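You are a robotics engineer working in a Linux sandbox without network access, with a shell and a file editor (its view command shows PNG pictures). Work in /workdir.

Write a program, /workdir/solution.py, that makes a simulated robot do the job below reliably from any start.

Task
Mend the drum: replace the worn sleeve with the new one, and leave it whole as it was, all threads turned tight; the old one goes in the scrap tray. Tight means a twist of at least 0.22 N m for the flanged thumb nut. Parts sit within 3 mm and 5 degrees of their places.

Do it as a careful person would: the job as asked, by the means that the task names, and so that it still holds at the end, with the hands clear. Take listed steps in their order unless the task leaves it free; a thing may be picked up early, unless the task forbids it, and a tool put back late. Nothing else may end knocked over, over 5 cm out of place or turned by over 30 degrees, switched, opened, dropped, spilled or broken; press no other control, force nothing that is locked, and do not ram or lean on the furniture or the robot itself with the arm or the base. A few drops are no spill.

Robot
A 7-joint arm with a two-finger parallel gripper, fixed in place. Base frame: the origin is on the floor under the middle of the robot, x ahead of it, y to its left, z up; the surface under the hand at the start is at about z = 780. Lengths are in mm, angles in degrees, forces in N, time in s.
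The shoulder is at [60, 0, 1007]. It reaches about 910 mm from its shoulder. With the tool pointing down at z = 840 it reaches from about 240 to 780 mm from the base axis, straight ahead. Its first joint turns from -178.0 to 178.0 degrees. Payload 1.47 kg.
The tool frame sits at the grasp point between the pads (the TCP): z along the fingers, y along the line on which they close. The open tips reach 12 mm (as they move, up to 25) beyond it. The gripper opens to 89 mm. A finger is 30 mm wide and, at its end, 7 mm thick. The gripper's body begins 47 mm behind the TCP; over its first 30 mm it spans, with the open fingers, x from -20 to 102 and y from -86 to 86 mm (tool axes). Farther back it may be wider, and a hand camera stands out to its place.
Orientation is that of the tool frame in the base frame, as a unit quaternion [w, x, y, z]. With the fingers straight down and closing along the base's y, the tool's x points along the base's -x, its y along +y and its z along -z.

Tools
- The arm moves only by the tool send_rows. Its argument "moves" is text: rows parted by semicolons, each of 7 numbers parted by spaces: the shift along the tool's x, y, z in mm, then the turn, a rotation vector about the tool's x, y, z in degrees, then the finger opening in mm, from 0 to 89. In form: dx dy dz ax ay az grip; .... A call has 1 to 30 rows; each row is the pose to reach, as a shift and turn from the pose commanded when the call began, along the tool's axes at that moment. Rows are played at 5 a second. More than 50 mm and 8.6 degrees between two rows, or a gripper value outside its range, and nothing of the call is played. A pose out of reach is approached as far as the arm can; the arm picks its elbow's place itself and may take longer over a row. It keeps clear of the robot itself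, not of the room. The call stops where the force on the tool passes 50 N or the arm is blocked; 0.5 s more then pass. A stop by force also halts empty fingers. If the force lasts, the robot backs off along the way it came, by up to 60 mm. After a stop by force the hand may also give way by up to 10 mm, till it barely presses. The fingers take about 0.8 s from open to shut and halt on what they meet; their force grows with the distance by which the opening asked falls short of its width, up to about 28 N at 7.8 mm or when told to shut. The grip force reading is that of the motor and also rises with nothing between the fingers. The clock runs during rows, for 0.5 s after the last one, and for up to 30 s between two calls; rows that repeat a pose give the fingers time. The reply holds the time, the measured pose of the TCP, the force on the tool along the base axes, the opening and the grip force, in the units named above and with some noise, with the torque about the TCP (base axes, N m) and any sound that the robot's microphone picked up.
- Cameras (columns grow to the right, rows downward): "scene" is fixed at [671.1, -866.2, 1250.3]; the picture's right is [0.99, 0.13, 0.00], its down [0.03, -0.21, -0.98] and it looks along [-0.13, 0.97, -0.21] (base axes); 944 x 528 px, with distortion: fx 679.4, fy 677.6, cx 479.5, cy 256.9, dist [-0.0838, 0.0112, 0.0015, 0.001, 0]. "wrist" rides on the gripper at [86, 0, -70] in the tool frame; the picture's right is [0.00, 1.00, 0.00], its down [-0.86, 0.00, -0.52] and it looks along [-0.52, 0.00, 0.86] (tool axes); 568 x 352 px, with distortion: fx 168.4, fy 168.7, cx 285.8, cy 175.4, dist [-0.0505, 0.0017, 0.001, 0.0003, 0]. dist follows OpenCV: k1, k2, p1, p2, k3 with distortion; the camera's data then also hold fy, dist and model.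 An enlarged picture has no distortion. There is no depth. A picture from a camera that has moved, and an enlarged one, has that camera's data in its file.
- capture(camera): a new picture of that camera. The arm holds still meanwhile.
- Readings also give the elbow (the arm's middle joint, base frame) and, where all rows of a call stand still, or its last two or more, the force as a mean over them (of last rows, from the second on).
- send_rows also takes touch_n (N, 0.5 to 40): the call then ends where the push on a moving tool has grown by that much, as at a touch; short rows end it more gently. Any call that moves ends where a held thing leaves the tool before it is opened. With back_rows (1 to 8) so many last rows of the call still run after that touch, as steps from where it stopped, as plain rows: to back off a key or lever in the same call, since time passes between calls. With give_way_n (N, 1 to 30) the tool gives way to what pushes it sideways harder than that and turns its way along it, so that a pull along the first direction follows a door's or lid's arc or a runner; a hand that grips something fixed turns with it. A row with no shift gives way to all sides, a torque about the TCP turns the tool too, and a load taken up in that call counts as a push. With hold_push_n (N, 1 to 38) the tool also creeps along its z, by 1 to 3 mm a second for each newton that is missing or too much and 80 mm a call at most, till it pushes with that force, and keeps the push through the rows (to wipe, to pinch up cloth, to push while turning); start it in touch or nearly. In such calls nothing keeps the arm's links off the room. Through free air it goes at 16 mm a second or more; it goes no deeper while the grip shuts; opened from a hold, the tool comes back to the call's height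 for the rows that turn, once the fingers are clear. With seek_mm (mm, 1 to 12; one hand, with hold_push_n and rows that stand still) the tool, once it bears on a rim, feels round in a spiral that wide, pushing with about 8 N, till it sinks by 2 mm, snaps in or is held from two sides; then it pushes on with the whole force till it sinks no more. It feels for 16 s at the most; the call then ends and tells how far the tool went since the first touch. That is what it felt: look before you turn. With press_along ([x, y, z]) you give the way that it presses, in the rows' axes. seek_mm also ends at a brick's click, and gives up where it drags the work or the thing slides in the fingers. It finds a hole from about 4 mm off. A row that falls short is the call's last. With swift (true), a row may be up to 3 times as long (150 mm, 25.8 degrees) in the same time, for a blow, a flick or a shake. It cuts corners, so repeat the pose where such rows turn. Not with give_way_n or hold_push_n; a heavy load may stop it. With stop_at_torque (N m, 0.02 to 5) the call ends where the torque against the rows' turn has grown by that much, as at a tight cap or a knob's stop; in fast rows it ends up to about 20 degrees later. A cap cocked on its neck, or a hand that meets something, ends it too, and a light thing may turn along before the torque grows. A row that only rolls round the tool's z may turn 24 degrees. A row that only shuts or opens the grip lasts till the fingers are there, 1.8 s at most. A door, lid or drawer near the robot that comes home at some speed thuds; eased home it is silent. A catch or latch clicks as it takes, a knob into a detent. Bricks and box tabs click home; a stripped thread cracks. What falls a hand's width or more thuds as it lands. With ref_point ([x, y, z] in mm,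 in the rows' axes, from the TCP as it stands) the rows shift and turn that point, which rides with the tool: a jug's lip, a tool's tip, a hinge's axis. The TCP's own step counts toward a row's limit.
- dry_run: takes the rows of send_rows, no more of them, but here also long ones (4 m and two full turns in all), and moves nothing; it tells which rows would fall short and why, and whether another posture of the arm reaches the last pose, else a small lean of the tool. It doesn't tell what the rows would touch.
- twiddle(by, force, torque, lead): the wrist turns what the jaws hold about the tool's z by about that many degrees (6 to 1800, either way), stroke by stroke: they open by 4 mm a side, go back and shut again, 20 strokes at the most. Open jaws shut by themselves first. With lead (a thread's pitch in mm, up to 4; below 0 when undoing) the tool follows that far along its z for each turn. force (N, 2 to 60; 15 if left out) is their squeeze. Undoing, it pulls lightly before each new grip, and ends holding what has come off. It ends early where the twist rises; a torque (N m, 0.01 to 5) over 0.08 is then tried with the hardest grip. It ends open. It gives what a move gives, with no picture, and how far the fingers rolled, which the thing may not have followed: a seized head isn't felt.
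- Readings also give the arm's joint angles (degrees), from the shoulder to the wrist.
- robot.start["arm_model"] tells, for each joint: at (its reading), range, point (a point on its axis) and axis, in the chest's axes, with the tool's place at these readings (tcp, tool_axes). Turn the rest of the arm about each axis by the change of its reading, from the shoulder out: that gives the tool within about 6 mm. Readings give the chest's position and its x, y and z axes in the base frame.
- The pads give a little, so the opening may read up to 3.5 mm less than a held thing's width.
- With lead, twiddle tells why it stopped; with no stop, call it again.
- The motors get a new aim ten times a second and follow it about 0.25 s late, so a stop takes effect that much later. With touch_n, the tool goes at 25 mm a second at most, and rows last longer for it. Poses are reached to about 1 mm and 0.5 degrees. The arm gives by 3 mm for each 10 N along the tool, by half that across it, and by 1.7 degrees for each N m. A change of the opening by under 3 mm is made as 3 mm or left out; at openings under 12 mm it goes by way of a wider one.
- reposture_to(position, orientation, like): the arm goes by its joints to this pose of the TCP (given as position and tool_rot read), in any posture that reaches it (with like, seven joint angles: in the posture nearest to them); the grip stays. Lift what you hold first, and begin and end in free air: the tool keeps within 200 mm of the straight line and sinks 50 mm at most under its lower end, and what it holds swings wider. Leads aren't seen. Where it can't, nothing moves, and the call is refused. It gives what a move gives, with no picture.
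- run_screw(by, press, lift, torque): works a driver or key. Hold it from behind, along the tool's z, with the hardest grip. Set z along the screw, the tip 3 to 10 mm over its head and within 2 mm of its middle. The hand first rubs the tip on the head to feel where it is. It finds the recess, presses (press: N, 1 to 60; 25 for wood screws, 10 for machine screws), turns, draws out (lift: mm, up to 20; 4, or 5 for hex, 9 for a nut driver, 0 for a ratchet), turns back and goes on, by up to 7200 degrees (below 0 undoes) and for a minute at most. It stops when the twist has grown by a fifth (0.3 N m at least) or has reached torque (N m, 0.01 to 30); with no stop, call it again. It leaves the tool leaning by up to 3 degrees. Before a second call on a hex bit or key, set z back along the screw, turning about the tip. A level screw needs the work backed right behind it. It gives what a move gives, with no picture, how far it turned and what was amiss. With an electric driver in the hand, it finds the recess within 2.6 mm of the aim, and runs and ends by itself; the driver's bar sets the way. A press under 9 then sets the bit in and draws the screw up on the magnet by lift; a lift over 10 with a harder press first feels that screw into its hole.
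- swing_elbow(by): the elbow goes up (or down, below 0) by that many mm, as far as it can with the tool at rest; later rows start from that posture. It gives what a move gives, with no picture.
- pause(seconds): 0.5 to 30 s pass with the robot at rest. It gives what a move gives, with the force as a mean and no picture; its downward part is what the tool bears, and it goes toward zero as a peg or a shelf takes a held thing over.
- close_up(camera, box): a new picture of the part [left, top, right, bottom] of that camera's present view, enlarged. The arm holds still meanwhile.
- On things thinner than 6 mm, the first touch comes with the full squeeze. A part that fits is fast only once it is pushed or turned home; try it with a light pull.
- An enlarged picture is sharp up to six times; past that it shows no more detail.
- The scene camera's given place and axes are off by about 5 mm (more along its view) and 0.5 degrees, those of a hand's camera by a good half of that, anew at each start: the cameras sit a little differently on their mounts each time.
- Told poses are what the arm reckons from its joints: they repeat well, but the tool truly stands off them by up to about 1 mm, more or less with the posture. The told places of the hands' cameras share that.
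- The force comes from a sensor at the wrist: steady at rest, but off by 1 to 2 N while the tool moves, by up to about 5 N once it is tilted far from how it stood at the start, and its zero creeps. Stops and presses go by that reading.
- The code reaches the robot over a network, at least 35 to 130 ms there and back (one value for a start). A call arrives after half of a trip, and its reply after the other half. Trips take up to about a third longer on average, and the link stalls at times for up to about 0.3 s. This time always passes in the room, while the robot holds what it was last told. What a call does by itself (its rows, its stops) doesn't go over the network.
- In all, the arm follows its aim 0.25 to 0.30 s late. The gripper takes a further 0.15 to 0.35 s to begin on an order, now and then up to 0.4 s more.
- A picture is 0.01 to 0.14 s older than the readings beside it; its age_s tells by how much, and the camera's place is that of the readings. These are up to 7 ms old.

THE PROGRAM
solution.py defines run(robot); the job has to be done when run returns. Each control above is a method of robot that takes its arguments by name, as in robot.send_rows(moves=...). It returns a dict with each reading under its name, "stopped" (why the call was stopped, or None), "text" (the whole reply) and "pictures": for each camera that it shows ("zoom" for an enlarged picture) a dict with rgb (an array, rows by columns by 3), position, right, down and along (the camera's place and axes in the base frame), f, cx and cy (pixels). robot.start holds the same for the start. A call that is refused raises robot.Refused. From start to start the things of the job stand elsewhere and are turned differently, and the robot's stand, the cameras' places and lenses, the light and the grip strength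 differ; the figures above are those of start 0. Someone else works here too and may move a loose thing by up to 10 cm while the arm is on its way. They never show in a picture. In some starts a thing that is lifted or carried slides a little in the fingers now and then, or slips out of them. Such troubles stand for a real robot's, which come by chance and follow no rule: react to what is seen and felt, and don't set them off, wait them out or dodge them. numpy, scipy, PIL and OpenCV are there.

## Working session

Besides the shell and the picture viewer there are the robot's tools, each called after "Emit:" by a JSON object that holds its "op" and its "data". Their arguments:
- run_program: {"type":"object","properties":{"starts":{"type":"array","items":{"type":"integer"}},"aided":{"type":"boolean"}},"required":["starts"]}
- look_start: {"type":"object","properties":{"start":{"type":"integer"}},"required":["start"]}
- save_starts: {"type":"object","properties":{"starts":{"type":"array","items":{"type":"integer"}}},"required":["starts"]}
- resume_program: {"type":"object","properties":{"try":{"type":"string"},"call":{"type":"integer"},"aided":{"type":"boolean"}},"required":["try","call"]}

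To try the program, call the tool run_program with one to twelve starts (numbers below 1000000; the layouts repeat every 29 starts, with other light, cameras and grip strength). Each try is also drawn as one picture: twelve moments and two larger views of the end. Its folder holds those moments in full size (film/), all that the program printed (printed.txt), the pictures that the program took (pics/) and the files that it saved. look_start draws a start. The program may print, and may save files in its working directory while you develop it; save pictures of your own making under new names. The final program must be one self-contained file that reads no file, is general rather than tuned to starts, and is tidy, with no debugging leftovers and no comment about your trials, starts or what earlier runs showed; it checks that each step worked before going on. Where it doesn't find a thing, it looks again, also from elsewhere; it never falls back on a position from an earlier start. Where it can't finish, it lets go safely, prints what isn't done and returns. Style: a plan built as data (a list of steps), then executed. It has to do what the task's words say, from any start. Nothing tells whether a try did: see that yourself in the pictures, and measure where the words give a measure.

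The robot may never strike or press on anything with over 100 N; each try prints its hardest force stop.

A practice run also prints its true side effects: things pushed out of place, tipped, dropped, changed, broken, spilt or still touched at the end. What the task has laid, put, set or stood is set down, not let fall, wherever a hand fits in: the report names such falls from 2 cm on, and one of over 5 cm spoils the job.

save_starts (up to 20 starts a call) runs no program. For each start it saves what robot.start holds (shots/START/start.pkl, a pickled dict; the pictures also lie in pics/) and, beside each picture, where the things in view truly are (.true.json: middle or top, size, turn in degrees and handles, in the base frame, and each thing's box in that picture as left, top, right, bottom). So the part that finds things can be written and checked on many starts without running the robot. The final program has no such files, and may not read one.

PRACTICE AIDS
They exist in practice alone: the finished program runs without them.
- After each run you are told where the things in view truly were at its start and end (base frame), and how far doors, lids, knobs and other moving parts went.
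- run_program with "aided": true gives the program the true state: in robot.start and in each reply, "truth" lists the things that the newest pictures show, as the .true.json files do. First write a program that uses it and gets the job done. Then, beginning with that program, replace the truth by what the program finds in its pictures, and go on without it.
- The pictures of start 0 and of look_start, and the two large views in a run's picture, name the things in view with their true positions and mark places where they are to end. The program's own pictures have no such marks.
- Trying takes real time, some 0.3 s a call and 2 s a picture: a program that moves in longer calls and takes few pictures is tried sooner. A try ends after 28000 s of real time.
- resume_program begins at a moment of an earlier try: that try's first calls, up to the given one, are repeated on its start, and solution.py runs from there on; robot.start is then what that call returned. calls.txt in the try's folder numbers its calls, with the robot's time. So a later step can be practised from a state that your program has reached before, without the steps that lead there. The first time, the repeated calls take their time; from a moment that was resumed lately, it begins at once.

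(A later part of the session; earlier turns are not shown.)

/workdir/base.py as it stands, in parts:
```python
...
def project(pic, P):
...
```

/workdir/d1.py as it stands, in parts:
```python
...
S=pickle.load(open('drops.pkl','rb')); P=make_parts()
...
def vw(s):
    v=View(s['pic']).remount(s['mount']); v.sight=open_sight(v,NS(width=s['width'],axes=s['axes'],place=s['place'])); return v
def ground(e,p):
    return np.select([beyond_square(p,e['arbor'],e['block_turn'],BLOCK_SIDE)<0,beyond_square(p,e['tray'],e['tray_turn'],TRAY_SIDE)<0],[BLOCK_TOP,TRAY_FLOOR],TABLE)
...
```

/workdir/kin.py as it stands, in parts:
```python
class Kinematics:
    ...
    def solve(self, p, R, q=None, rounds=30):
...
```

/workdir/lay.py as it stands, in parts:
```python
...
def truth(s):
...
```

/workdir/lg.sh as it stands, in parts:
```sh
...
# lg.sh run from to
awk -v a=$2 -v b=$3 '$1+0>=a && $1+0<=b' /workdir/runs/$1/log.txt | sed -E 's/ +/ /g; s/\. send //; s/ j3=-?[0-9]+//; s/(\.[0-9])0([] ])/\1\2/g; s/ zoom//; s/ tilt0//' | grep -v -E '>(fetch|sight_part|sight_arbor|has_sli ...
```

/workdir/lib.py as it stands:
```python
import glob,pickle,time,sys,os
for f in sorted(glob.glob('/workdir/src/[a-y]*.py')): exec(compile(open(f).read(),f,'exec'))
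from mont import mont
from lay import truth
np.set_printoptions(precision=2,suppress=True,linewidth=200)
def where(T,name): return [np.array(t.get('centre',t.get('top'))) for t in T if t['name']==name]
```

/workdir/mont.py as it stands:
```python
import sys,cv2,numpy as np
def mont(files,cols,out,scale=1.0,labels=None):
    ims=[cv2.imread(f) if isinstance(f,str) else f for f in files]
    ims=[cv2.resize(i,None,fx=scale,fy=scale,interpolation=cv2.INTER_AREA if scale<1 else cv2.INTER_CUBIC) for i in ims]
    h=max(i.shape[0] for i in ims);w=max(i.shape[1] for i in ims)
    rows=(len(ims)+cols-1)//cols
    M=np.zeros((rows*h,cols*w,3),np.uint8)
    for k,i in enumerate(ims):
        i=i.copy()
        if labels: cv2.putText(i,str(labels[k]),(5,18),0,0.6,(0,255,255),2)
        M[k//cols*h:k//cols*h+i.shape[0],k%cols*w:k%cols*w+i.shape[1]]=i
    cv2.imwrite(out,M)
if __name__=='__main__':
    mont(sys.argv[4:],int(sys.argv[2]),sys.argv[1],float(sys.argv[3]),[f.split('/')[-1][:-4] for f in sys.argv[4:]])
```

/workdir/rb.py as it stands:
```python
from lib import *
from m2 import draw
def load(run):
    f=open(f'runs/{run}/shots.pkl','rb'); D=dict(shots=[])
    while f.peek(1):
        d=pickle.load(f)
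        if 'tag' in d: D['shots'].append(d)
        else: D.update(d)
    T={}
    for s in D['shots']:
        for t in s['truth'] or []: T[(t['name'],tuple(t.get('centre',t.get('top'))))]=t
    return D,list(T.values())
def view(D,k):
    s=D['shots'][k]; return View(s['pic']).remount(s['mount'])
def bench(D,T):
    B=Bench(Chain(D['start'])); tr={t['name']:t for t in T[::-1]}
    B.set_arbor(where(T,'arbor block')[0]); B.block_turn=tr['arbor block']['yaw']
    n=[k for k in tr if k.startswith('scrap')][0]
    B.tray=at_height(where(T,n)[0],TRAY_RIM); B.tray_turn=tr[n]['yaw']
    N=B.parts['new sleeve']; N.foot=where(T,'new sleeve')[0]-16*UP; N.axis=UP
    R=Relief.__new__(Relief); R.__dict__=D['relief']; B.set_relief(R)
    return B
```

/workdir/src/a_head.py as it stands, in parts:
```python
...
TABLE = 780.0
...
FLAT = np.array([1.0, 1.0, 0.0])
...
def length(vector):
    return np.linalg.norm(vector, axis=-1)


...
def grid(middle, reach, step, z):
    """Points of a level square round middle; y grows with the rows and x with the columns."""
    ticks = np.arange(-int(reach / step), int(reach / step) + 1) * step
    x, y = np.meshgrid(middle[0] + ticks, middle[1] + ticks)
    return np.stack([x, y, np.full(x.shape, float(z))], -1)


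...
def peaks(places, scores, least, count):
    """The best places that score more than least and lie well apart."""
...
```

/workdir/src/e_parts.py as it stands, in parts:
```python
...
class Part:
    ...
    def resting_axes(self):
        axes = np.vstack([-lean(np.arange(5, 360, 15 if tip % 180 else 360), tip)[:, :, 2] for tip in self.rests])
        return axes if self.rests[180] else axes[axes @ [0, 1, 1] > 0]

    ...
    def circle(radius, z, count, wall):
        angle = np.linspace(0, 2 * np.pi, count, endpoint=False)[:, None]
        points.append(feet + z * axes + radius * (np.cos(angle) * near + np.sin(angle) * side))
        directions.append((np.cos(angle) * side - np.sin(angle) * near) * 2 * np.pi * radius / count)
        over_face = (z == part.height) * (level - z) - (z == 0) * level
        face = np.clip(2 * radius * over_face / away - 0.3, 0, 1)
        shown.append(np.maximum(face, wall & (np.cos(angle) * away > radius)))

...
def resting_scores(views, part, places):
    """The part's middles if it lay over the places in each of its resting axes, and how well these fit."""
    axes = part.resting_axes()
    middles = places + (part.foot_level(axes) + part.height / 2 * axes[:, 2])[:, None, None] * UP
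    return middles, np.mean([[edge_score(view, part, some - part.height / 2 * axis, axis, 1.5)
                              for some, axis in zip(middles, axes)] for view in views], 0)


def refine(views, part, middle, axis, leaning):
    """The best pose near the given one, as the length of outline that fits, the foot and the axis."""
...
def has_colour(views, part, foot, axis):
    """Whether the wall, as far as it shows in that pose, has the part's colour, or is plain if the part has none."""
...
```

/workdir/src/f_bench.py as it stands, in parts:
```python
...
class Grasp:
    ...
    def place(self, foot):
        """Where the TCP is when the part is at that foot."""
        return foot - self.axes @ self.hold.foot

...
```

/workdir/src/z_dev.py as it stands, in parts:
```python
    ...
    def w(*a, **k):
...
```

```bash
cd /workdir && cat > t_.py <<'E'
from d1 import *
ims=[];lab=[]
for i in (3,22,46,50,52,55):
    e=S[i]; v=vw(e['shots'][1]); im=v.rgb[...,::-1].copy(); p=v.project(e['c']); cv2.circle(im,p.astype(int).tolist(),40,(0,255,0),1)
    ims.append(cv2.resize(im,(520,int(520*im.shape[0]/im.shape[1])))); lab.append('%d %s'%(i,e['name']))
mont(ims,3,'v/w.png',1,lab)
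E
python3 t_.py
```

```text
(no output)
```

View /workdir/v/w.png

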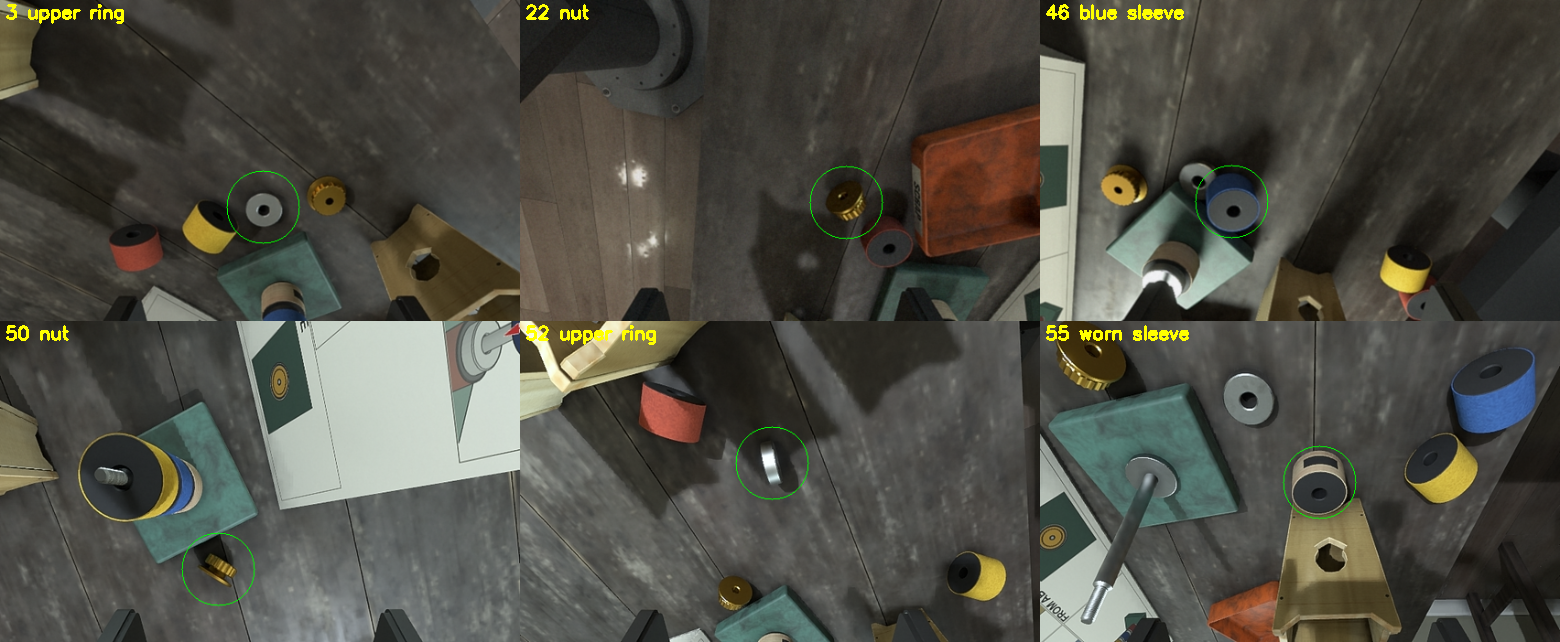

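```bash
cd /workdir && cat > t_.py <<'E'
from lib import *
for s in (0,1,2,3,26):
    print(s,[(t['name'],t.get('centre',t.get('top')),t['size'],t.get('tilt'),t.get('foot_top_z')) for t in truth(s) if t['name'] not in ('wooden holder','arbor block') and 'sleeve' not in t['name'] and 'ring' not in t['name'] and 'nut' not in t['name']])
E
python3 t_.py
cat > d6.py <<'E'
from d1 import *
for i,e in enumerate(S):
    if not e['t'] or e['c'][2]<775: continue
    part=P[e['name']]; v=vw(e['shots'][1]); c=e['c']; t=time.time()
    mid=v.place+v.axes@np.linalg.solve(v.lens,[v.rgb.shape[1]/2,v.rgb.shape[0]/2,1]); mid=v.place+(mid-v.place)*(TABLE-v.place[2])/(mid-v.place)[2]
    pl=grid(mid,150,4,TABLE).reshape(-1,3); pl[:,2]=ground(e,pl)
    others=[o['c'] for o in S[:i] if o['run']==e['run'] and o['c'] is not None]+[e['arbor']]
    for o in others: pl=pl[length((pl-o)*FLAT)>(18 if length((o-c)*FLAT)>25 else 0)]
    M,sc=resting_scores([v],part,pl); A=part.resting_axes(); t1=time.time()
    out=[]
    for p in peaks(pl,sc.max(0),0.25,12):
        k=length(pl-p).argmin(); near=length(pl-p)<7
        best=None
        for a in np.argsort(-sc[:,near].max(1))[:2]:
            m=M[a][near][sc[a][near].argmax()]
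            r=refine([v],part,m,A[a],False)
            if best is None or r[0]>best[0]: best=r
        out.append((length((p-c)*FLAT)<20,sc[:,k].max(),best[0],has_colour([v],part,*best[1:])))
    tr=[(n,o) for n,o in enumerate(out) if o[0]]; fa=sorted([o for o in out if not o[0] and o[3]],key=lambda o:-o[2])
    print(i,e['name'][:6],e['t']['tilt'],'TRUE',*['rank%d %.2f fit%d %s'%(n,*o[1:]) for n,o in tr],'| false',*['%.2f/%d'%o[1:3] for o in fa[:4]],'%.0f+%.0fs'%(t1-t,time.time()-t1),flush=True)
E
timeout 560 python3 d6.py
```

```text
0 [('scrap', [452.0, 398.0, 784.0], [124.0, 124.0], None, None), ('scrap tray', [452.0, 398.0, 797.0], [130.0, 130.0, 35.0], 0, [780.0, 815.0]), ('leaflet', [768.0, 391.0, 913.0], [420.0, 193.0, 265.0], 0, [780.0, 1045.0]), ('long plinth', [798.0, 614.0, 860.0], [200.0, 58.0, 32.0], 0, [844.0, 876.0]), ('long plinth', [801.0, 612.0, 828.0], [200.0, 58.0, 32.0], 0, [812.0, 844.0]), ('long plinth', [804.0, 609.0, 796.0], [200.0, 58.0, 32.0], 0, [780.0, 812.0])]
1 [('scrap', [616.0, 321.0, 784.0], [124.0, 124.0], None, None), ('leaflet', [869.0, 111.0, 913.0], [420.0, 193.0, 265.0], 0, [780.0, 1045.0]), ('scrap tray', [616.0, 321.0, 797.0], [130.0, 130.0, 35.0], 0, [780.0, 815.0]), ('long plinth', [1049.0, 270.0, 860.0], [200.0, 58.0, 32.0], 0, [844.0, 876.0])]
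2 [('scrap', [565.0, -274.0, 784.0], [124.0, 124.0], None, None), ('scrap tray', [565.0, -274.0, 797.0], [130.0, 130.0, 35.0], 0, [780.0, 815.0]), ('leaflet', [562.0, -534.0, 913.0], [420.0, 193.0, 265.0], 0, [780.0, 1045.0]), ('long plinth', [756.0, -586.0, 860.0], [200.0, 58.0, 32.0], 0, [844.0, 876.0]), ('long plinth', [753.0, -589.0, 828.0], [200.0, 58.0, 32.0], 0, [812.0, 844.0]), ('long plinth', [750.0, -592.0, 796.0], [200.0, 58.0, 32.0], 0, [780.0, 812.0])]
3 [('scrap', [343.0, 524.0, 784.0], [124.0, 124.0], None, None), ('scrap tray', [343.0, 524.0, 797.0], [130.0, 130.0, 35.0], 0, [780.0, 815.0]), ('scrap', [343.0, 525.0, 784.0], [124.0, 124.0], None, None), ('leaflet', [688.0, 472.0, 913.0], [420.0, 193.0, 265.0], 0, [780.0, 1045.0]), ('long plinth', [728.0, 685.0, 860.0], [200.0, 58.0, 32.0], 0, [844.0, 876.0]), ('long plinth', [730.0, 682.0, 828.0], [200.0, 58.0, 32.0], 0, [812.0, 844.0]), ('long plinth', [733.0, 680.0, 796.0], [200.0, 58.0, 32.0], 0, [780.0, 812.0])]
26 []
0 new sl 90 TRUE rank0 0.86 fit80 True | false 2+2s
1 nut 0 TRUE rank0 0.75 fit125 True | false 0.46/17 8+3s
2 yellow 90 TRUE rank0 0.84 fit94 True | false 0.30/21 2+2s
3 upper  0 TRUE rank0 0.91 fit94 True | false 0.53/51 0.59/48 0.52/39 0.62/35 3+3s
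4 blue s 180 TRUE rank0 0.84 fit105 True | false 2+2s
7 new sl 0 TRUE rank0 0.89 fit110 True | false 2+2s
8 nut 0 TRUE rank0 0.79 fit119 True | false 7+3s
9 yellow 90 TRUE rank0 0.94 fit70 True | false 2+2s
14 new sl 90 TRUE rank0 0.78 fit93 True | false 2+2s
15 nut 0 TRUE rank0 0.79 fit125 True | false 7+3s
17 upper  0 TRUE rank0 0.85 fit95 True | false 0.43/60 0.51/52 0.44/44 0.51/41 3+3s
19 lower  0 TRUE rank0 0.94 fit122 True | false 0.63/52 0.75/46 0.46/43 0.69/39 3+3s
20 worn s 90 TRUE rank0 0.77 fit121 True | false 0.44/64 0.55/57 0.45/56 0.46/49 2+2s
21 new sl 180 TRUE rank0 0.90 fit89 True | false 0.51/33 2+2s
22 nut 106 TRUE rank1 0.51 fit69 True | false 7+3s
23 yellow 90 TRUE rank0 0.63 fit101 True | false 0.34/33 2+2s
24 upper  0 TRUE rank0 0.86 fit103 True | false 0.44/53 0.46/53 0.54/49 0.49/48 3+3s
25 blue s 90 TRUE rank0 0.84 fit91 True | false 2+2s
26 lower  180 TRUE rank0 0.89 fit103 True | false 0.44/46 0.50/43 0.40/41 0.41/39 3+3s
28 new sl 180 TRUE rank0 0.91 fit102 True | false 2+2s
29 nut 0 TRUE rank0 0.78 fit135 True | false 7+3s
35 new sl 180 TRUE rank0 0.77 fit107 True | false 2+2s
36 nut 180 TRUE rank0 0.82 fit121 True | false 7+3s
42 new sl 0 TRUE rank0 0.79 fit93 True | false 2+2s
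43 nut 0 TRUE rank0 0.75 fit104 True | false 7+3s
44 yellow 90 TRUE rank0 0.76 fit117 True | false 2+2s
45 upper  180 TRUE rank0 0.89 fit116 True | false 0.71/59 0.60/49 0.66/49 0.49/48 4+3s
46 blue s 18 TRUE rank0 0.71 fit51 True | false 2+2s
47 lower  0 TRUE rank0 0.87 fit96 True | false 0.53/43 0.62/42 0.59/41 0.53/38 4+3s
48 worn s 180 TRUE rank0 0.87 fit99 True | false 0.64/56 0.41/39 0.48/37 0.37/35 2+2s
49 new sl 90 TRUE rank0 0.83 fit83 True | false 2+2s
50 nut 106 TRUE rank0 0.61 fit61 True | false 0.54/34 0.58/27 8+3s
51 yellow 90 TRUE rank0 0.85 fit133 True | false 0.47/38 2+2s
52 upper  90 TRUE rank0 0.71 fit68 True | false 0.57/49 0.50/47 0.67/43 0.39/41 4+3s
53 blue s 90 TRUE rank0 0.73 fit119 True | false 2+2s
54 lower  0 TRUE rank0 0.91 fit157 True | false 0.74/60 0.45/55 0.81/54 0.51/47 4+3s
55 worn s 0 TRUE rank0 0.89 fit130 True | false 0.36/48 0.48/42 0.40/41 0.53/41 2+2s
56 new sl 90 TRUE rank0 0.84 fit96 True | false 2+2s
57 nut 180 TRUE rank0 0.81 fit131 True | false 0.58/61 7+3s
```

```bash
cd /workdir && cat x2.py; awk '/>screw_down/{f=1} f' runs/022_start3/log.txt | sed -E 's/ +/ /g; s/\. send //; s/ j3=-?[0-9]+//' | grep -v -E '>twist' | awk '{ if ($0 ~ /\] F \[/) { n=split($0,a," "); s=""; for(i=1;i<=n;i++) if (a[i] ~ /^T-?[0-9]/) {printf "%s/%s/%s ", substr(a[i],2), substr(a[i+1],2), int(a[i-1])}; if ($0 ~ /torque|twist|stop_/) printf "(STOP? %s) ", a[3] } else print "\n" $0 }' | tr '\n' ' ' | cut -c1-7000
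```

```text
def run(robot):
    _L.update(f=open('log.txt', 'w'), shots=[], troubles=[], clock=0, calls=0); robot = _Robot(robot)
    job = Job(robot); arm = job.arm; nut = job.bench.parts['nut']
    for step, *a in PLAN[:4]:
        for _ in range(4):
            try: step(job, *a); break
            except Trouble: pass
    job.bench.stack_top = lambda: 930.0
    for _ in range(4):
        try: job.thread(job.fetch('nut')); break
        except Trouble: pass
    def T(n=4):
        o = [arm.torque[2]]
        for _ in range(n - 1): arm.move(arm.aim); o.append(arm.torque[2])
        return np.array(o)
    def yaws():
        t = {t['name'][:5]: t for t in robot.capture(camera='wrist')['truth']}
        return '(b%d n%d %s)' % (wrap(y0 - t['arbor']['yaw']), wrap(t['arbor']['yaw'] - t['flang']['yaw']), t['flang']['foot_top_z'][0])
    y0 = [t['yaw'] for t in robot.start['truth'] if t['name'] == 'arbor block'][0]
    def sweep(by, n, lim):
        o = []
        for k in range(n):
            arm.roll(by, by / 360, step=5); t = T(); o.append('%d±%d' % (100 * t.mean(), 100 * t.std()))
            if k % 4 == 3: o.append('F%.1f z%.1f' % (arm.force[2], arm.place[2]) + yaws())
            if abs(t.mean()) > lim: break
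        print('by', by, *o, 'w%.1f' % arm.width, yaws())
    print(yaws())
    for k in range(14):
        ok = arm.roll(288, 1.0, 12 if k > 6 else 23.5, stop_at_torque=0.15); print(k, arm.place[2], arm.force[2], yaws(), end='; ')
        if not ok: break
        job.regrip(nut, -288)
    arm.set_opening(45); arm.roll(-72 * int((150 - job.swing()) / 72)); arm.set_opening(0)
    z = arm.aim[2]; press = job.bench.arbor[0] > 500
    arm.go_level(z - 8 if press else z + 6, 1)
    sweep(-5, 8, 9); sweep(5, 12, 0.7); sweep(10, 16, 0.7)
    arm.go_level(z, 1); sweep(-4, 12, 9); sweep(8, 8, 0.7)
    arm.set_opening(60); arm.go_level(1040)
  899.6 #482 >screw_down nut 0.03/31.6/0 (STOP? 12) 0.00/44.8/0 0.00/44.8/0 0.00/31.2/0 0.01/31.2/0 (STOP? 12) 0.00/45.2/0 -0.01/45.2/0 0.00/31.6/0 0.02/31.6/0 (STOP? 12) 0.00/45.2/0 -0.01/45.2/0 0.00/31.2/0 0.00/31.2/0 (STOP? 12) 0.00/45.2/0 0.01/45.2/0 0.01/31.6/0 0.03/31.6/0 (STOP? 12) -0.01/45.2/0 0.00/45.2/0 0.00/31.6/0 -0.01/31.6/0 (STOP? 12) 0.00/45.2/0 0.00/45.2/0 -0.03/31.6/0 0.03/31.6/0 (STOP? 12) -0.01/45.2/0 0.00/45.2/0 -0.01/31.2/0 -0.11/31.2/0 (STOP? 23) 0.00/45.2/0 0.00/45.2/0   969.7 #513 >tighten nut 0.40 0.00/45.2/0 0.00/45.2/0 0.00/45.2/0 -0.01/45.2/0   972.8 #517 <twist -0.00 -0.07/31.2/0 0.24/31.2/0 0.20/31.2/0 0.11/31.2/0 0.07/31.2/0 0.09/31.2/0   978.3 #523 <twist 0.12 0.21/31.2/0 0.32/31.2/0 0.23/31.2/0 0.14/31.2/0 0.16/31.2/0 0.11/31.2/0   983.0 #529 <twist 0.16 0.25/31.2/0 0.13/31.2/0 0.21/31.2/0 0.12/31.2/0 0.13/31.2/0   986.9 #534 <twist 0.15 0.38/31.2/0 0.18/31.6/1 0.17/31.6/1 0.17/31.6/1 0.16/31.6/1   990.8 #539 <twist 0.17 0.34/31.6/0 0.31/31.6/0 0.11/31.6/0 0.14/31.6/0 0.11/31.6/0   994.7 #544 <twist 0.17 0.36/31.6/1 0.14/31.6/0 0.14/31.6/0 0.12/31.6/0 0.15/31.6/0   998.6 #549 <twist 0.14 0.07/31.2/0 0.52/31.6/0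 0.30/31.6/0 0.21/31.6/0 0.13/31.6/0 0.12/31.6/0  1003.3 #555 <twist 0.19 0.34/31.6/0 0.15/31.6/0 0.06/31.6/0 0.02/31.6/0 0.12/31.2/0  1007.2 #560 <twist 0.09 0.37/31.6/0 0.16/31.6/1 0.04/31.6/1 0.07/31.6/1 0.10/31.6/1  1011.1 #565 <twist 0.09 0.25/31.6/2 0.06/31.6/1 0.02/31.6/1 0.02/31.6/1 0.05/31.6/1  1015.1 #570 <twist 0.04 0.17/31.6/0 0.14/31.6/2 0.15/31.6/0 0.21/31.6/0 0.43/31.6/1 0.17/31.6/0 0.25/31.6/0 0.05/31.6/0 0.00/31.6/0  1022.1 #579 <twist 0.12 0.58/31.6/0 0.32/31.6/0 0.24/31.6/0 0.14/31.6/0 0.14/31.6/0  1026.0 #584 <twist 0.21 0.59/31.6/0 0.17/31.6/0 0.26/31.6/0 0.18/31.6/0 0.16/31.6/0  1030.0 #589 <twist 0.19 0.36/31.6/1 0.09/31.6/0 0.15/31.6/0 -0.02/31.6/0 0.01/31.6/0  1033.9 #594 <twist 0.06 0.51/31.6/0 0.38/31.6/0 0.20/31.6/0 0.10/31.6/0 0.04/31.6/0  1037.8 #599 <twist 0.18 0.52/31.6/0 0.18/31.6/0 0.19/31.6/0 0.13/31.6/0 0.10/31.6/0  1041.7 #604 <twist 0.15  1041.7 #604 <tighten nut False 0.00/45.2/0 0.00/45.2/0 0.08/31.6/0 -0.15/31.6/0 (STOP? 23) 0.00/45.2/0 -0.01/45.2/0  1048.2 #610 >tighten nut 0.37 -0.01/45.2/0 -0.01/45.2/0 0.00/45.2/0 -0.01/45.2/0  1051.3 #614 <twist -0.01 -0.08/31.6/0 0.42/31.2/0 0.32/31.6/0 0.20/31.6/0 0.14/31.6/0 0.16/31.6/0  1056.6 #620 <twist 0.21 0.38/31.6/0 0.32/31.6/0 0.31/31.6/0 0.25/31.6/0 0.23/31.6/0  1060.5 #625 <twist 0.28 0.46/32.0/1 0.34/32.0/0 0.32/32.0/0 0.31/32.0/0 0.30/32.0/0  1064.4 #630 <twist 0.32 0.52/32.0/0 0.46/32.0/0 0.34/32.0/0 0.32/32.0/0 0.31/32.0/0  1068.3 #635 <twist 0.36 0.36/32.4/2 0.28/32.4/0 0.27/32.4/0 0.27/32.4/0 0.23/32.4/0  1072.2 #640 <twist 0.26 0.30/32.8/0 0.32/32.8/0 0.28/32.8/0 0.26/32.8/0 0.28/32.8/0  1076.1 #645 <twist 0.29 0.40/32.8/0 0.26/32.8/0 0.22/32.8/0 0.22/32.8/0 0.22/32.8/0  1080.0 #650 <twist 0.23 0.50/33.2/0 0.37/33.2/0 0.28/33.2/0 0.29/33.2/0 0.23/33.2/0  1084.0 #655 <twist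 0.29 0.45/33.2/0 0.27/33.2/0 0.29/33.2/0 0.27/33.2/0 0.20/33.2/0  1087.9 #660 <twist 0.26 0.43/33.6/0 0.26/33.6/0 0.18/33.6/0 0.16/33.6/0 0.15/33.6/0  1091.8 #665 <twist 0.19 0.39/33.6/0 0.29/33.6/0 0.20/33.6/0 0.21/33.6/0 0.16/33.6/0  1095.8 #670 <twist 0.21 0.36/34.0/0 0.23/34.0/0 0.19/34.0/0 0.11/34.0/0 0.15/34.0/0  1099.7 #675 <twist 0.17 0.29/34.0/0 0.20/34.0/0 0.16/34.0/0 0.18/34.0/0 0.17/34.0/0  1103.6 #680 <twist 0.18 0.25/34.0/0 0.21/34.0/0 0.18/34.0/0 0.13/34.0/0 0.08/34.0/0  1107.5 #685 <twist 0.15 0.13/34.0/0 0.17/33.6/0 0.11/33.6/0 0.04/33.2/0 0.05/32.8/0 0.01/32.4/0 -0.08/32.0/0 -0.02/31.6/0  1114.5 #693 <tighten nut False -0.01/45.2/0 0.00/45.2/0 -0.03/31.6/0 -0.17/31.2/1 (STOP? 23) 0.00/45.2/0 0.00/45.2/0  1121.8 #699 >tighten nut 0.35 0.00/45.2/0 -0.01/45.2/0 0.00/45.2/0 0.00/45.2/0  1125.0 #703 <twist -0.00 0.18/31.2/0 0.40/31.6/0 0.29/31.6/0 0.31/31.6/0 0.22/31.6/0 0.27/31.6/0  1130.3 #709 <twist 0.27 0.41/31.6/0 0.38/31.6/0 0.33/31.6/0 0.29/31.6/0 0.33/31.6/0  1134.2 #714 <twist 0.33 0.54/32.0/0 0.34/32.0/0 0.34/32.0/0 0.31/32.0/0 0.31/32.0/0  1138.1 #719 <twist 0.33 0.42/32.4/0 0.28/32.4/0 0.29/32.4/0 0.31/32.4/0 0.25/32.4/0  1142.0 #724 <twist 0.28 0.53/32.4/0 0.38/32.4/0 0.29/32.4/0 0.26/32.4/0 0.25/32.4/0  1145.9 #729 <twist 0.29 0.38/32.8/0 0.48/32.8/0 0.44/32.8/0 0.38/32.8/0 0.33/32.8/0  1150.1 #734 <twist 0.41 0.00/45.2/0 0.00/45.2/0 0.06/32.0/0 0.34/32.0/1 0.26/32.0/0 0.29/32.0/0 0.30/32.0/0 0.29/32.0/0  1157.2 #742 <twist 0.29 0.49/32.4/1 0.43/32.4/0 0.31/32.4/0 0.30/32.4/0 0.25/32.4/0  1161.1 #747 <twist 0.32 0.32/32.8/0 0.34/32.8/0 0.31/32.8/0 0.26/32.8/0 0.26/32.8/0  1165.0 #752 <twist 0.29 0.37/33.2/0 0.32/33.2/0 0.28/33.2/0 0.25/33.2/0 0.23/33.2/0  1169.7 #757 <twist 0.27 0.43/33.2/0 0.33/33.2/0 0.30/33.2/0 0.21/33.2/0 0.23/33.2/0  1173.6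 #762 <twist 0.27 0.43/33.6/0 0.28/33.6/0 0.22/33.6/0 0.16/33.6/0 0.22/33.6/0  1177.5 #767 <twist 0.22 0.36/33.6/0 0.20/33.6/0 0.23/33.6/0 0.22/33.6/0 0.15/33.6/0  1182.3 #772 <twist 0.20 0.34/34.0/1 0.25/34.0/1 0.21/34.0/1 0.15/34.0/1 0.13/34.0/1  1186.2 #777 <twist 0.18 0.29/34.0/0 0.19/34.0/0 0.22/34.0/0 0.13/34.0/0 0.08/34.0/0  1190.1 #782 <twist 0.15 0.25/34.0/0 0.15/34.0/0 0.10/34.0/0 0.03/34.0/0 0.06/34.0/0  1194.0 #787 <twist 0.09 0.21/34.0/0 0.14/33.6/0 0.09/33.6/3 0.08/33.2/0 0.02/32.8/0 -0.02/32.4/0 -0.08/32.0/0 0.12/31.6/0 0.55/31.6/2 0.32/31.6/1 0.04/31.6/0 0.16/31.6/0 0.02/31.6/1  1204.2 #800 <twist 0.14 0.45/31.6/0 0.25/31.6/0 0.29/31.6/0 0.19/31.6/0 0.19/31.6/0  1208.1 #805 <twist 0.23 0.54/32.0/0 0.34/32.0/1 0.30/32.0/1 0.36/31.6/0 0.14/31.6/1  1212.0 #810 <twist 0.29 0.20/32.0/2  1212.8 #811 <tighten nut False 0.00/44.4/1 0.00/44.4/0 0.12/32.0/0 0.18/32.0/1 (STOP? 23) 0.00/44.4/0 -0.01/44.4/0  1219.5 #817 >tighten nut 0.33 -0.01/44.4/0 0.00/44.4/0 -0.01/44.4/0 0.00/44.4/0  1222.7 #821 <twist -0.01 0.06/32.0/0 0.60/32.4/0 0.39/32.4/0 0.51/32.4/1 0.29/32.4/1 0.32/32.4/1  1227.8 #827 <twist 0.38 0.00/44.8/0 -0.01/44.8/0 0.09/31.2/0 0.58/31.6/0 0.36/31.6/1 0.30/31.6/1 0.37/31.6/1 0.10/31.6/1  1235.0 #835 <twist 0.28 0.60/32.0/0 0.36/32.0/1 0.22/32.0/1 0.27/32.0/1 0.22/32.0/1  1238.9 #840 <twist 0.27 0.57/32.0/0 0.32/32.0/1 0.20/32.0/1 0.13/32.0/1 0.31/32.0/1  1243.0 #845 <twist 0.24 0.61/32.0/1 0.52/32.4/1 0.41/32.4/1 0.32/32.4/1 0.35/32.0/1  1246.9 #850 <twist 0.40  1246.9 #850 <tighten nut True  1246.9 #850 <screw_down nut True  1246.9 #850 >let_go nut 0.00/56.8/0 -0.01/56.8/0  1249.3 #852 >withdraw 0.00/56.8/0  1251.3 #853 mount [0.3 3.3 -1.2 -0.3 -0.1 0.1] cpu 77.02 MB 267 
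```

```bash
cd /workdir && for r in 020_start2 020_start4 019_start0 019_start2 018_start0 018_start2 017_start2; do echo "== $r"; cut -c1-900 runs/$r/printed.txt | head -14; done
```

```text
== 020_start2
(b0 n-105 937.0)
0 967.2 -2.9 (b0 n-177 936.0); 1 966.5 -0.3 (b0 n116 935.0); 2 965.4 0.1 (b0 n44 934.0); 3 964.6 0.1 (b0 n-19 933.0); 4 963.6 0.0 (b0 n-91 932.0); 5 963.0 1.5 (b0 n-154 931.0); 6 962.0 -0.1 (b0 n135 930.0); 7 961.0 0.0 (b0 n-107 930.0); by -5 -12±1 0±1 15±1 -28±0 F-13.1 z960.8(b0 n-110 930.0) -21±1 -16±1 -12±0 -6±0 F-11.9 z960.9(b0 n-130 930.0) w31.2 (b0 n-130 930.0)
by 5 10±1 15±1 21±0 26±1 F-11.8 z960.8(b0 n-111 930.0) 27±0 54±1 45±2 42±2 F-15.9 z960.6(b1 n-103 930.0) 35±2 27±0 12±0 0±0 F-16.4 z960.4(b1 n-103 930.0) w33.1 (b1 n-103 930.0)
by 10 -17±1 49±3 31±1 12±3 F-16.1 z960.6(b4 n-103 930.0) 4±1 9±2 55±1 38±1 F-14.5 z960.7(b9 n-103 930.0) 21±1 6±0 18±0 50±2 F-15.0 z960.8(b15 n-103 930.0) 34±2 25±1 6±1 -5±0 F-12.9 z961.4(b15 n-103 930.0) w31.5 (b15 n-103 930.0)
by -4 -22±1 -23±1 -19±0 -17±0 F-2.1 z960.9(b15 n-119 930.0) -10±0 -7±0 0±3 -4±0 F-3.3 z960.8(b15 n-135 930.0) -3±0 -4±0 -3±0 -4±0 F-4.0 z960.9(b15 n-152 930.0) w31.5 (b15 n-152 930.0)
by 8 4±0 3±0 8±0 17±0 F-1.7 z960.9(b15 n-120 930.0) 27±0 30±1 42±1 43±1 F0.3 z961.3(b21 n-103 930.0) w32.7 (b21 n-103 930.0)
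== 020_start4
(b0 n10 937.0)
0 967.0 -2.4 (b0 n-63 936.0); 1 966.9 0.2 (b0 n-134 935.0); 2 965.1 0.0 (b0 n148 934.0); 3 964.4 0.0 (b0 n76 933.0); 4 964.0 0.2 (b0 n5 932.0); 5 963.1 0.3 (b0 n-77 931.0); 6 961.6 0.1 (b0 n-149 930.0); 7 960.7 0.2 (b0 n8 930.0); by -5 -26±1 -20±1 -16±0 -7±1 F11.3 z959.8(b0 n-12 930.0) -3±0 -2±0 -3±0 -4±0 F11.2 z959.4(b0 n-36 930.0) w32.5 (b0 n-36 930.0)
by 5 1±1 1±0 2±0 3±0 F11.1 z959.3(b0 n-16 930.0) 8±1 13±1 13±1 15±1 F11.1 z959.1(b0 n1 930.0) 25±0 28±0 59±2 55±2 F10.5 z959.2(b0 n12 930.0) w32.5 (b0 n12 930.0)
by 10 40±0 33±1 12±1 60±2 F11.9 z959.4(b0 n12 930.0) 43±0 28±1 10±0 -5±1 F10.5 z959.3(b1 n11 930.0) 53±1 38±3 19±0 5±1 F9.1 z958.7(b1 n11 930.0) 61±2 45±2 29±2 24±1 F7.6 z958.5(b1 n11 930.0) w33.5 (b1 n11 930.0)
by -4 -28±1 -26±1 -23±0 -18±0 F-0.8 z958.6(b1 n-4 930.0) -13±1 -8±0 -5±0 -3±0 F-0.7 z958.7(b1 n-20 930.0) -4±0 -4±0 -3±0 -2±0 F-0.4 z958.9(b0 n-36 930.0) w33.3 (b0 n-36 930.0)
by 8 3±0 2±0 4±0 13±1 F0.1 z958.9(b0 n-6 930.0) 12±0 3±0 24±1 61±1 F-4.8 z960.5(b1 n11 930.0) w31.7 (b1 n11 930.0)
== 019_start0
(b0 n-18 937.0)
0 966.8 -1.5 (b0 n-90 936.0); 1 965.8 0.3 (b0 n-162 935.0); 2 964.7 0.0 (b0 n127 934.0); 3 964.2 -0.1 (b0 n45 933.0); 4 962.9 0.1 (b0 n-28 932.0); 5 962.0 -0.1 (b0 n-98 931.0); 6 961.3 0.1 (b0 n-180 930.0); 7 960.5 0.0 (b0 n-15 930.0); by -5 -4±0 -4±0 -2±0 -2±1 F8.9 z960.0(b0 n-35 930.0) -3±1 -3±0 -3±0 -3±0 F9.1 z959.7(b0 n-55 930.0) w34.0 (b0 n-55 930.0)
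by 5 3±0 1±1 2±1 1±1 F9.0 z959.4(b0 n-36 930.0) 0±1 1±1 2±0 2±1 F9.2 z958.7(b0 n-17 930.0) 2±0 2±1 2±1 3±0 F7.9 z958.5(b0 n4 930.0) 1±1 2±1 2±1 3±0 F8.0 z958.4(b0 n24 930.0) w33.5 (b0 n24 930.0)
by 10 2±0 2±1 2±0 1±1 F8.6 z958.0(b0 n64 930.0) 0±2 -2±1 1±2 3±0 F8.6 z957.9(b0 n104 929.0) 2±2 1±2 1±1 2±1 F8.3 z958.2(b0 n143 929.0) 1±2 3±1 20±1 -3±1 F7.6 z959.1(b0 n168 929.0) w32.0 (b0 n168 929.0)
by -4 -38±7 -30±6 -25±7 -16±8 F0.2 z960.0(b0 n168 930.0) -19±2 0±6 5±6 5±6 F-3.4 z960.0(b0 n168 929.0) 15±7 20±5 -51±2 -46±5 F-3.7 z960.1(b0 n168 929.0) w32.5 (b0 n168 929.0)
by 8 42±9 41±6 23±7 16±3 F-3.2 z959.8(b0 n168 930.0) -4±9 -14±3 47±7 36±5 F-4.2 z959.9(b0 n168 929.0) 18±6 2±5 -6±7 -3±4 F-3.6 z959.9(b0 n168 929.0) 43±4 31±3 18±3 0±4 F-4.2 z959.8(b1 n167 929.0) w33.5 (b1 n167 929.0)
== 019_start2
(b0 n6 937.0)
0 966.9 -0.5 (b0 n-66 936.0); 1 966.1 -0.1 (b0 n-138 935.0); 2 964.9 0.3 (b0 n151 934.0); 3 963.8 0.3 (b0 n69 933.0); 4 963.2 -0.2 (b0 n-3 932.0); 5 962.2 0.1 (b0 n-75 931.0); 6 960.8 0.3 (b0 n-155 930.0); 7 960.3 0.2 (b0 n6 930.0); by -5 -5±4 -6±1 -3±3 -2±3 F-0.0 z960.3(b0 n-14 930.0) 2±4 2±2 -1±2 0±2 F0.1 z960.4(b0 n-34 930.0) w33.8 (b0 n-34 930.0)
by 5 1±2 3±2 2±3 1±2 F0.2 z960.3(b0 n-14 930.0) 0±3 5±2 0±4 4±4 F-0.1 z960.0(b0 n2 930.0) 9±3 -2±6 -12±4 9±8 F-0.0 z960.5(b0 n3 930.0) 12±6 21±7 30±8 35±11 F-0.1 z960.6(b0 n21 930.0) w31.5 (b0 n21 930.0)
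by 10 42±6 24±4 7±5 -13±8 F-0.3 z960.4(b0 n25 930.0) 48±8 28±4 15±8 1±2 F-0.1 z960.2(b0 n25 930.0) -20±10 42±4 26±5 9±3 F-0.1 z960.2(b0 n26 930.0) -6±3 50±7 32±3 17±5 F-0.3 z960.1(b0 n26 930.0) w33.8 (b0 n26 930.0)
by -4 -2±1 -3±1 -4±0 -4±0 F8.6 z959.8(b0 n10 930.0) -1±2 -4±0 -2±0 0±2 F7.6 z959.4(b0 n-13 930.0) -1±1 -3±0 -3±1 -2±2 F7.1 z959.3(b0 n-30 930.0) w33.4 (b0 n-30 930.0)
by 8 0±3 1±0 0±2 -1±3 F7.3 z958.7(b0 n0 930.0) 0±3 1±1 2±1 0±1 F7.1 z958.5(b0 n31 930.0) 0±3 1±0 4±1 3±0 F6.3 z958.6(b0 n63 930.0) 1±1 0±1 0±4 2±1 F6.2 z958.5(b0 n95 930.0) w33.1 (b0 n95 930.0)
== 018_start0
by 20 2±0 2±0 2±0 3±0 F4.5 z959.8(b0 n66 y0) w31.2 (b0 n66 y0)
by 6 3±1 1±2 4±1 2±2 F4.2 z959.7(b0 n90 y0) 1±3 3±2 4±1 3±1 F4.2 z959.5(b0 n114 y0) 2±3 2±2 3±2 14±7 F3.8 z959.4(b0 n138 y0) 11±1 10±3 9±2 16±5 F4.2 z959.2(b0 n161 y1) 42±0 47±3 33±1 22±7 F3.5 z958.0(b0 n167 y1) w33.5 (b0 n167 y1)
by -5 -7±1 -8±4 -5±2 -7±2 F3.9 z958.1(b0 n147 y0) -2±4 -1±3 5±4 -2±2 F4.4 z958.1(b0 n128 y0) -3±2 0±1 -4±0 0±4 F4.5 z958.2(b0 n108 y0) w33.5 (b0 n108 y0)
by 5 2±5 3±2 4±3 1±4 F4.5 z958.2(b0 n128 y0) 0±3 5±1 4±2 5±2 F4.2 z958.2(b0 n148 y0) 4±2 8±2 11±4 27±3 F4.5 z958.0(b0 n167 y1) 29±1 21±1 11±0 0±3 F5.4 z958.7(b0 n167 y1) w32.5 (b0 n167 y1)
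by -5 -37±9 -23±3 -23±7 -14±8 F-6.2 z959.8(b0 n166 y1) -8±5 -2±5 10±4 7±6 F-5.8 z959.9(b0 n166 y1) -53±5 -40±5 -28±5 -28±2 F-6.5 z959.9(b0 n165 y0) w33.5 (b0 n165 y0)
== 018_start2
by 20 4±0 0±1 2±0 3±0 F20.1 z959.0(b0 n91 y0) w31.2 (b0 n91 y0)
by 6 5±1 4±0 3±0 1±1 F19.2 z958.8(b0 n115 y0) 3±1 3±1 2±0 0±1 F18.8 z958.8(b0 n139 y0) 2±1 2±1 2±1 1±1 F17.9 z958.7(b0 n163 y0) 35±2 37±1 36±2 25±1 F15.5 z958.2(b0 n166 y0) 18±3 20±0 20±1 15±1 F17.0 z959.0(b0 n166 y0) w31.2 (b0 n166 y0)
by -5 -2±2 0±1 0±2 -2±1 F17.0 z959.1(b0 n146 y0) 0±2 0±2 -1±1 -3±1 F16.3 z959.2(b0 n126 y0) -2±1 -2±3 -3±1 0±1 F15.9 z959.2(b0 n106 y0) w31.2 (b0 n106 y0)
by 5 2±1 1±2 -1±0 3±3 F16.3 z959.2(b0 n126 y0) 1±3 3±1 0±2 1±0 F17.5 z959.0(b0 n146 y0) 0±2 2±1 2±3 0±0 F18.0 z959.2(b0 n166 y0) 53±1 w31.9 (b0 n167 y0)
by -5 -25±1 -42±6 -31±7 -17±7 F-4.7 z959.7(b0 n166 y0) -24±4 -17±5 -3±7 2±3 F-5.1 z959.9(b0 n166 y0) 8±2 -9±6 -45±8 -35±11 F-5.2 z960.0(b0 n165 y0) w32.7 (b0 n165 y0)
== 017_start2
(b0 n-83 937.0)
0 967.1 -2.7 (b0 n-155 936.0); 1 966.4 0.3 (b0 n132 935.0); 2 965.8 0.3 (b0 n61 934.0); 3 965.5 0.1 (b0 n-20 933.0); 4 964.4 0.0 (b0 n-93 932.0); 5 963.9 -0.1 (b0 n-154 931.0); 6 962.4 0.1 (b0 n133 930.0); 7 962.0 -0.2 (b0 n-96 930.0); by -5 -7±1 1±0 12±0 -17±1 F0.7 z961.7(b0 n-99 930.0) -11±1 -6±0 -4±0 -2±1 F0.6 z961.7(b0 n-119 930.0) w31.2 (b0 n-119 930.0)
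by 5 2±0 4±1 8±1 14±1 F0.5 z961.6(b0 n-99 930.0) 20±0 25±3 27±1 57±0 F0.3 z961.5(b0 n-82 930.0) 44±1 36±0 28±1 23±0 F0.1 z960.1(b0 n-82 930.0) 7±0 3±0 -5±0 -7±0 F-1.3 z960.4(b0 n-82 930.0) 52±2 44±3 35±3 30±2 F-5.5 z960.4(b0 n-82 930.0) w33.4 (b0 n-82 930.0)
by 10 11±0 -4±0 53±1 40±1 F-4.2 z960.6(b0 n-82 930.0) 23±1 7±1 -16±1 48±1 F-2.9 z960.6(b0 n-82 930.0) 31±1 10±0 -4±1 56±2 F-3.0 z960.5(b0 n-82 930.0) 42±0 21±1 0±1 -13±1 F-2.4 z960.6(b0 n-82 930.0) w31.5 (b0 n-82 930.0)
by -4 -30±0 -27±0 -23±0 -18±0 F-2.7 z960.7(b0 n-98 930.0) -13±0 -8±0 -4±0 -3±0 F-2.6 z960.8(b0 n-115 930.0) -4±0 -4±0 -3±0 -3±0 F-3.0 z960.9(b0 n-131 930.0) w31.5 (b0 n-131 930.0)
```

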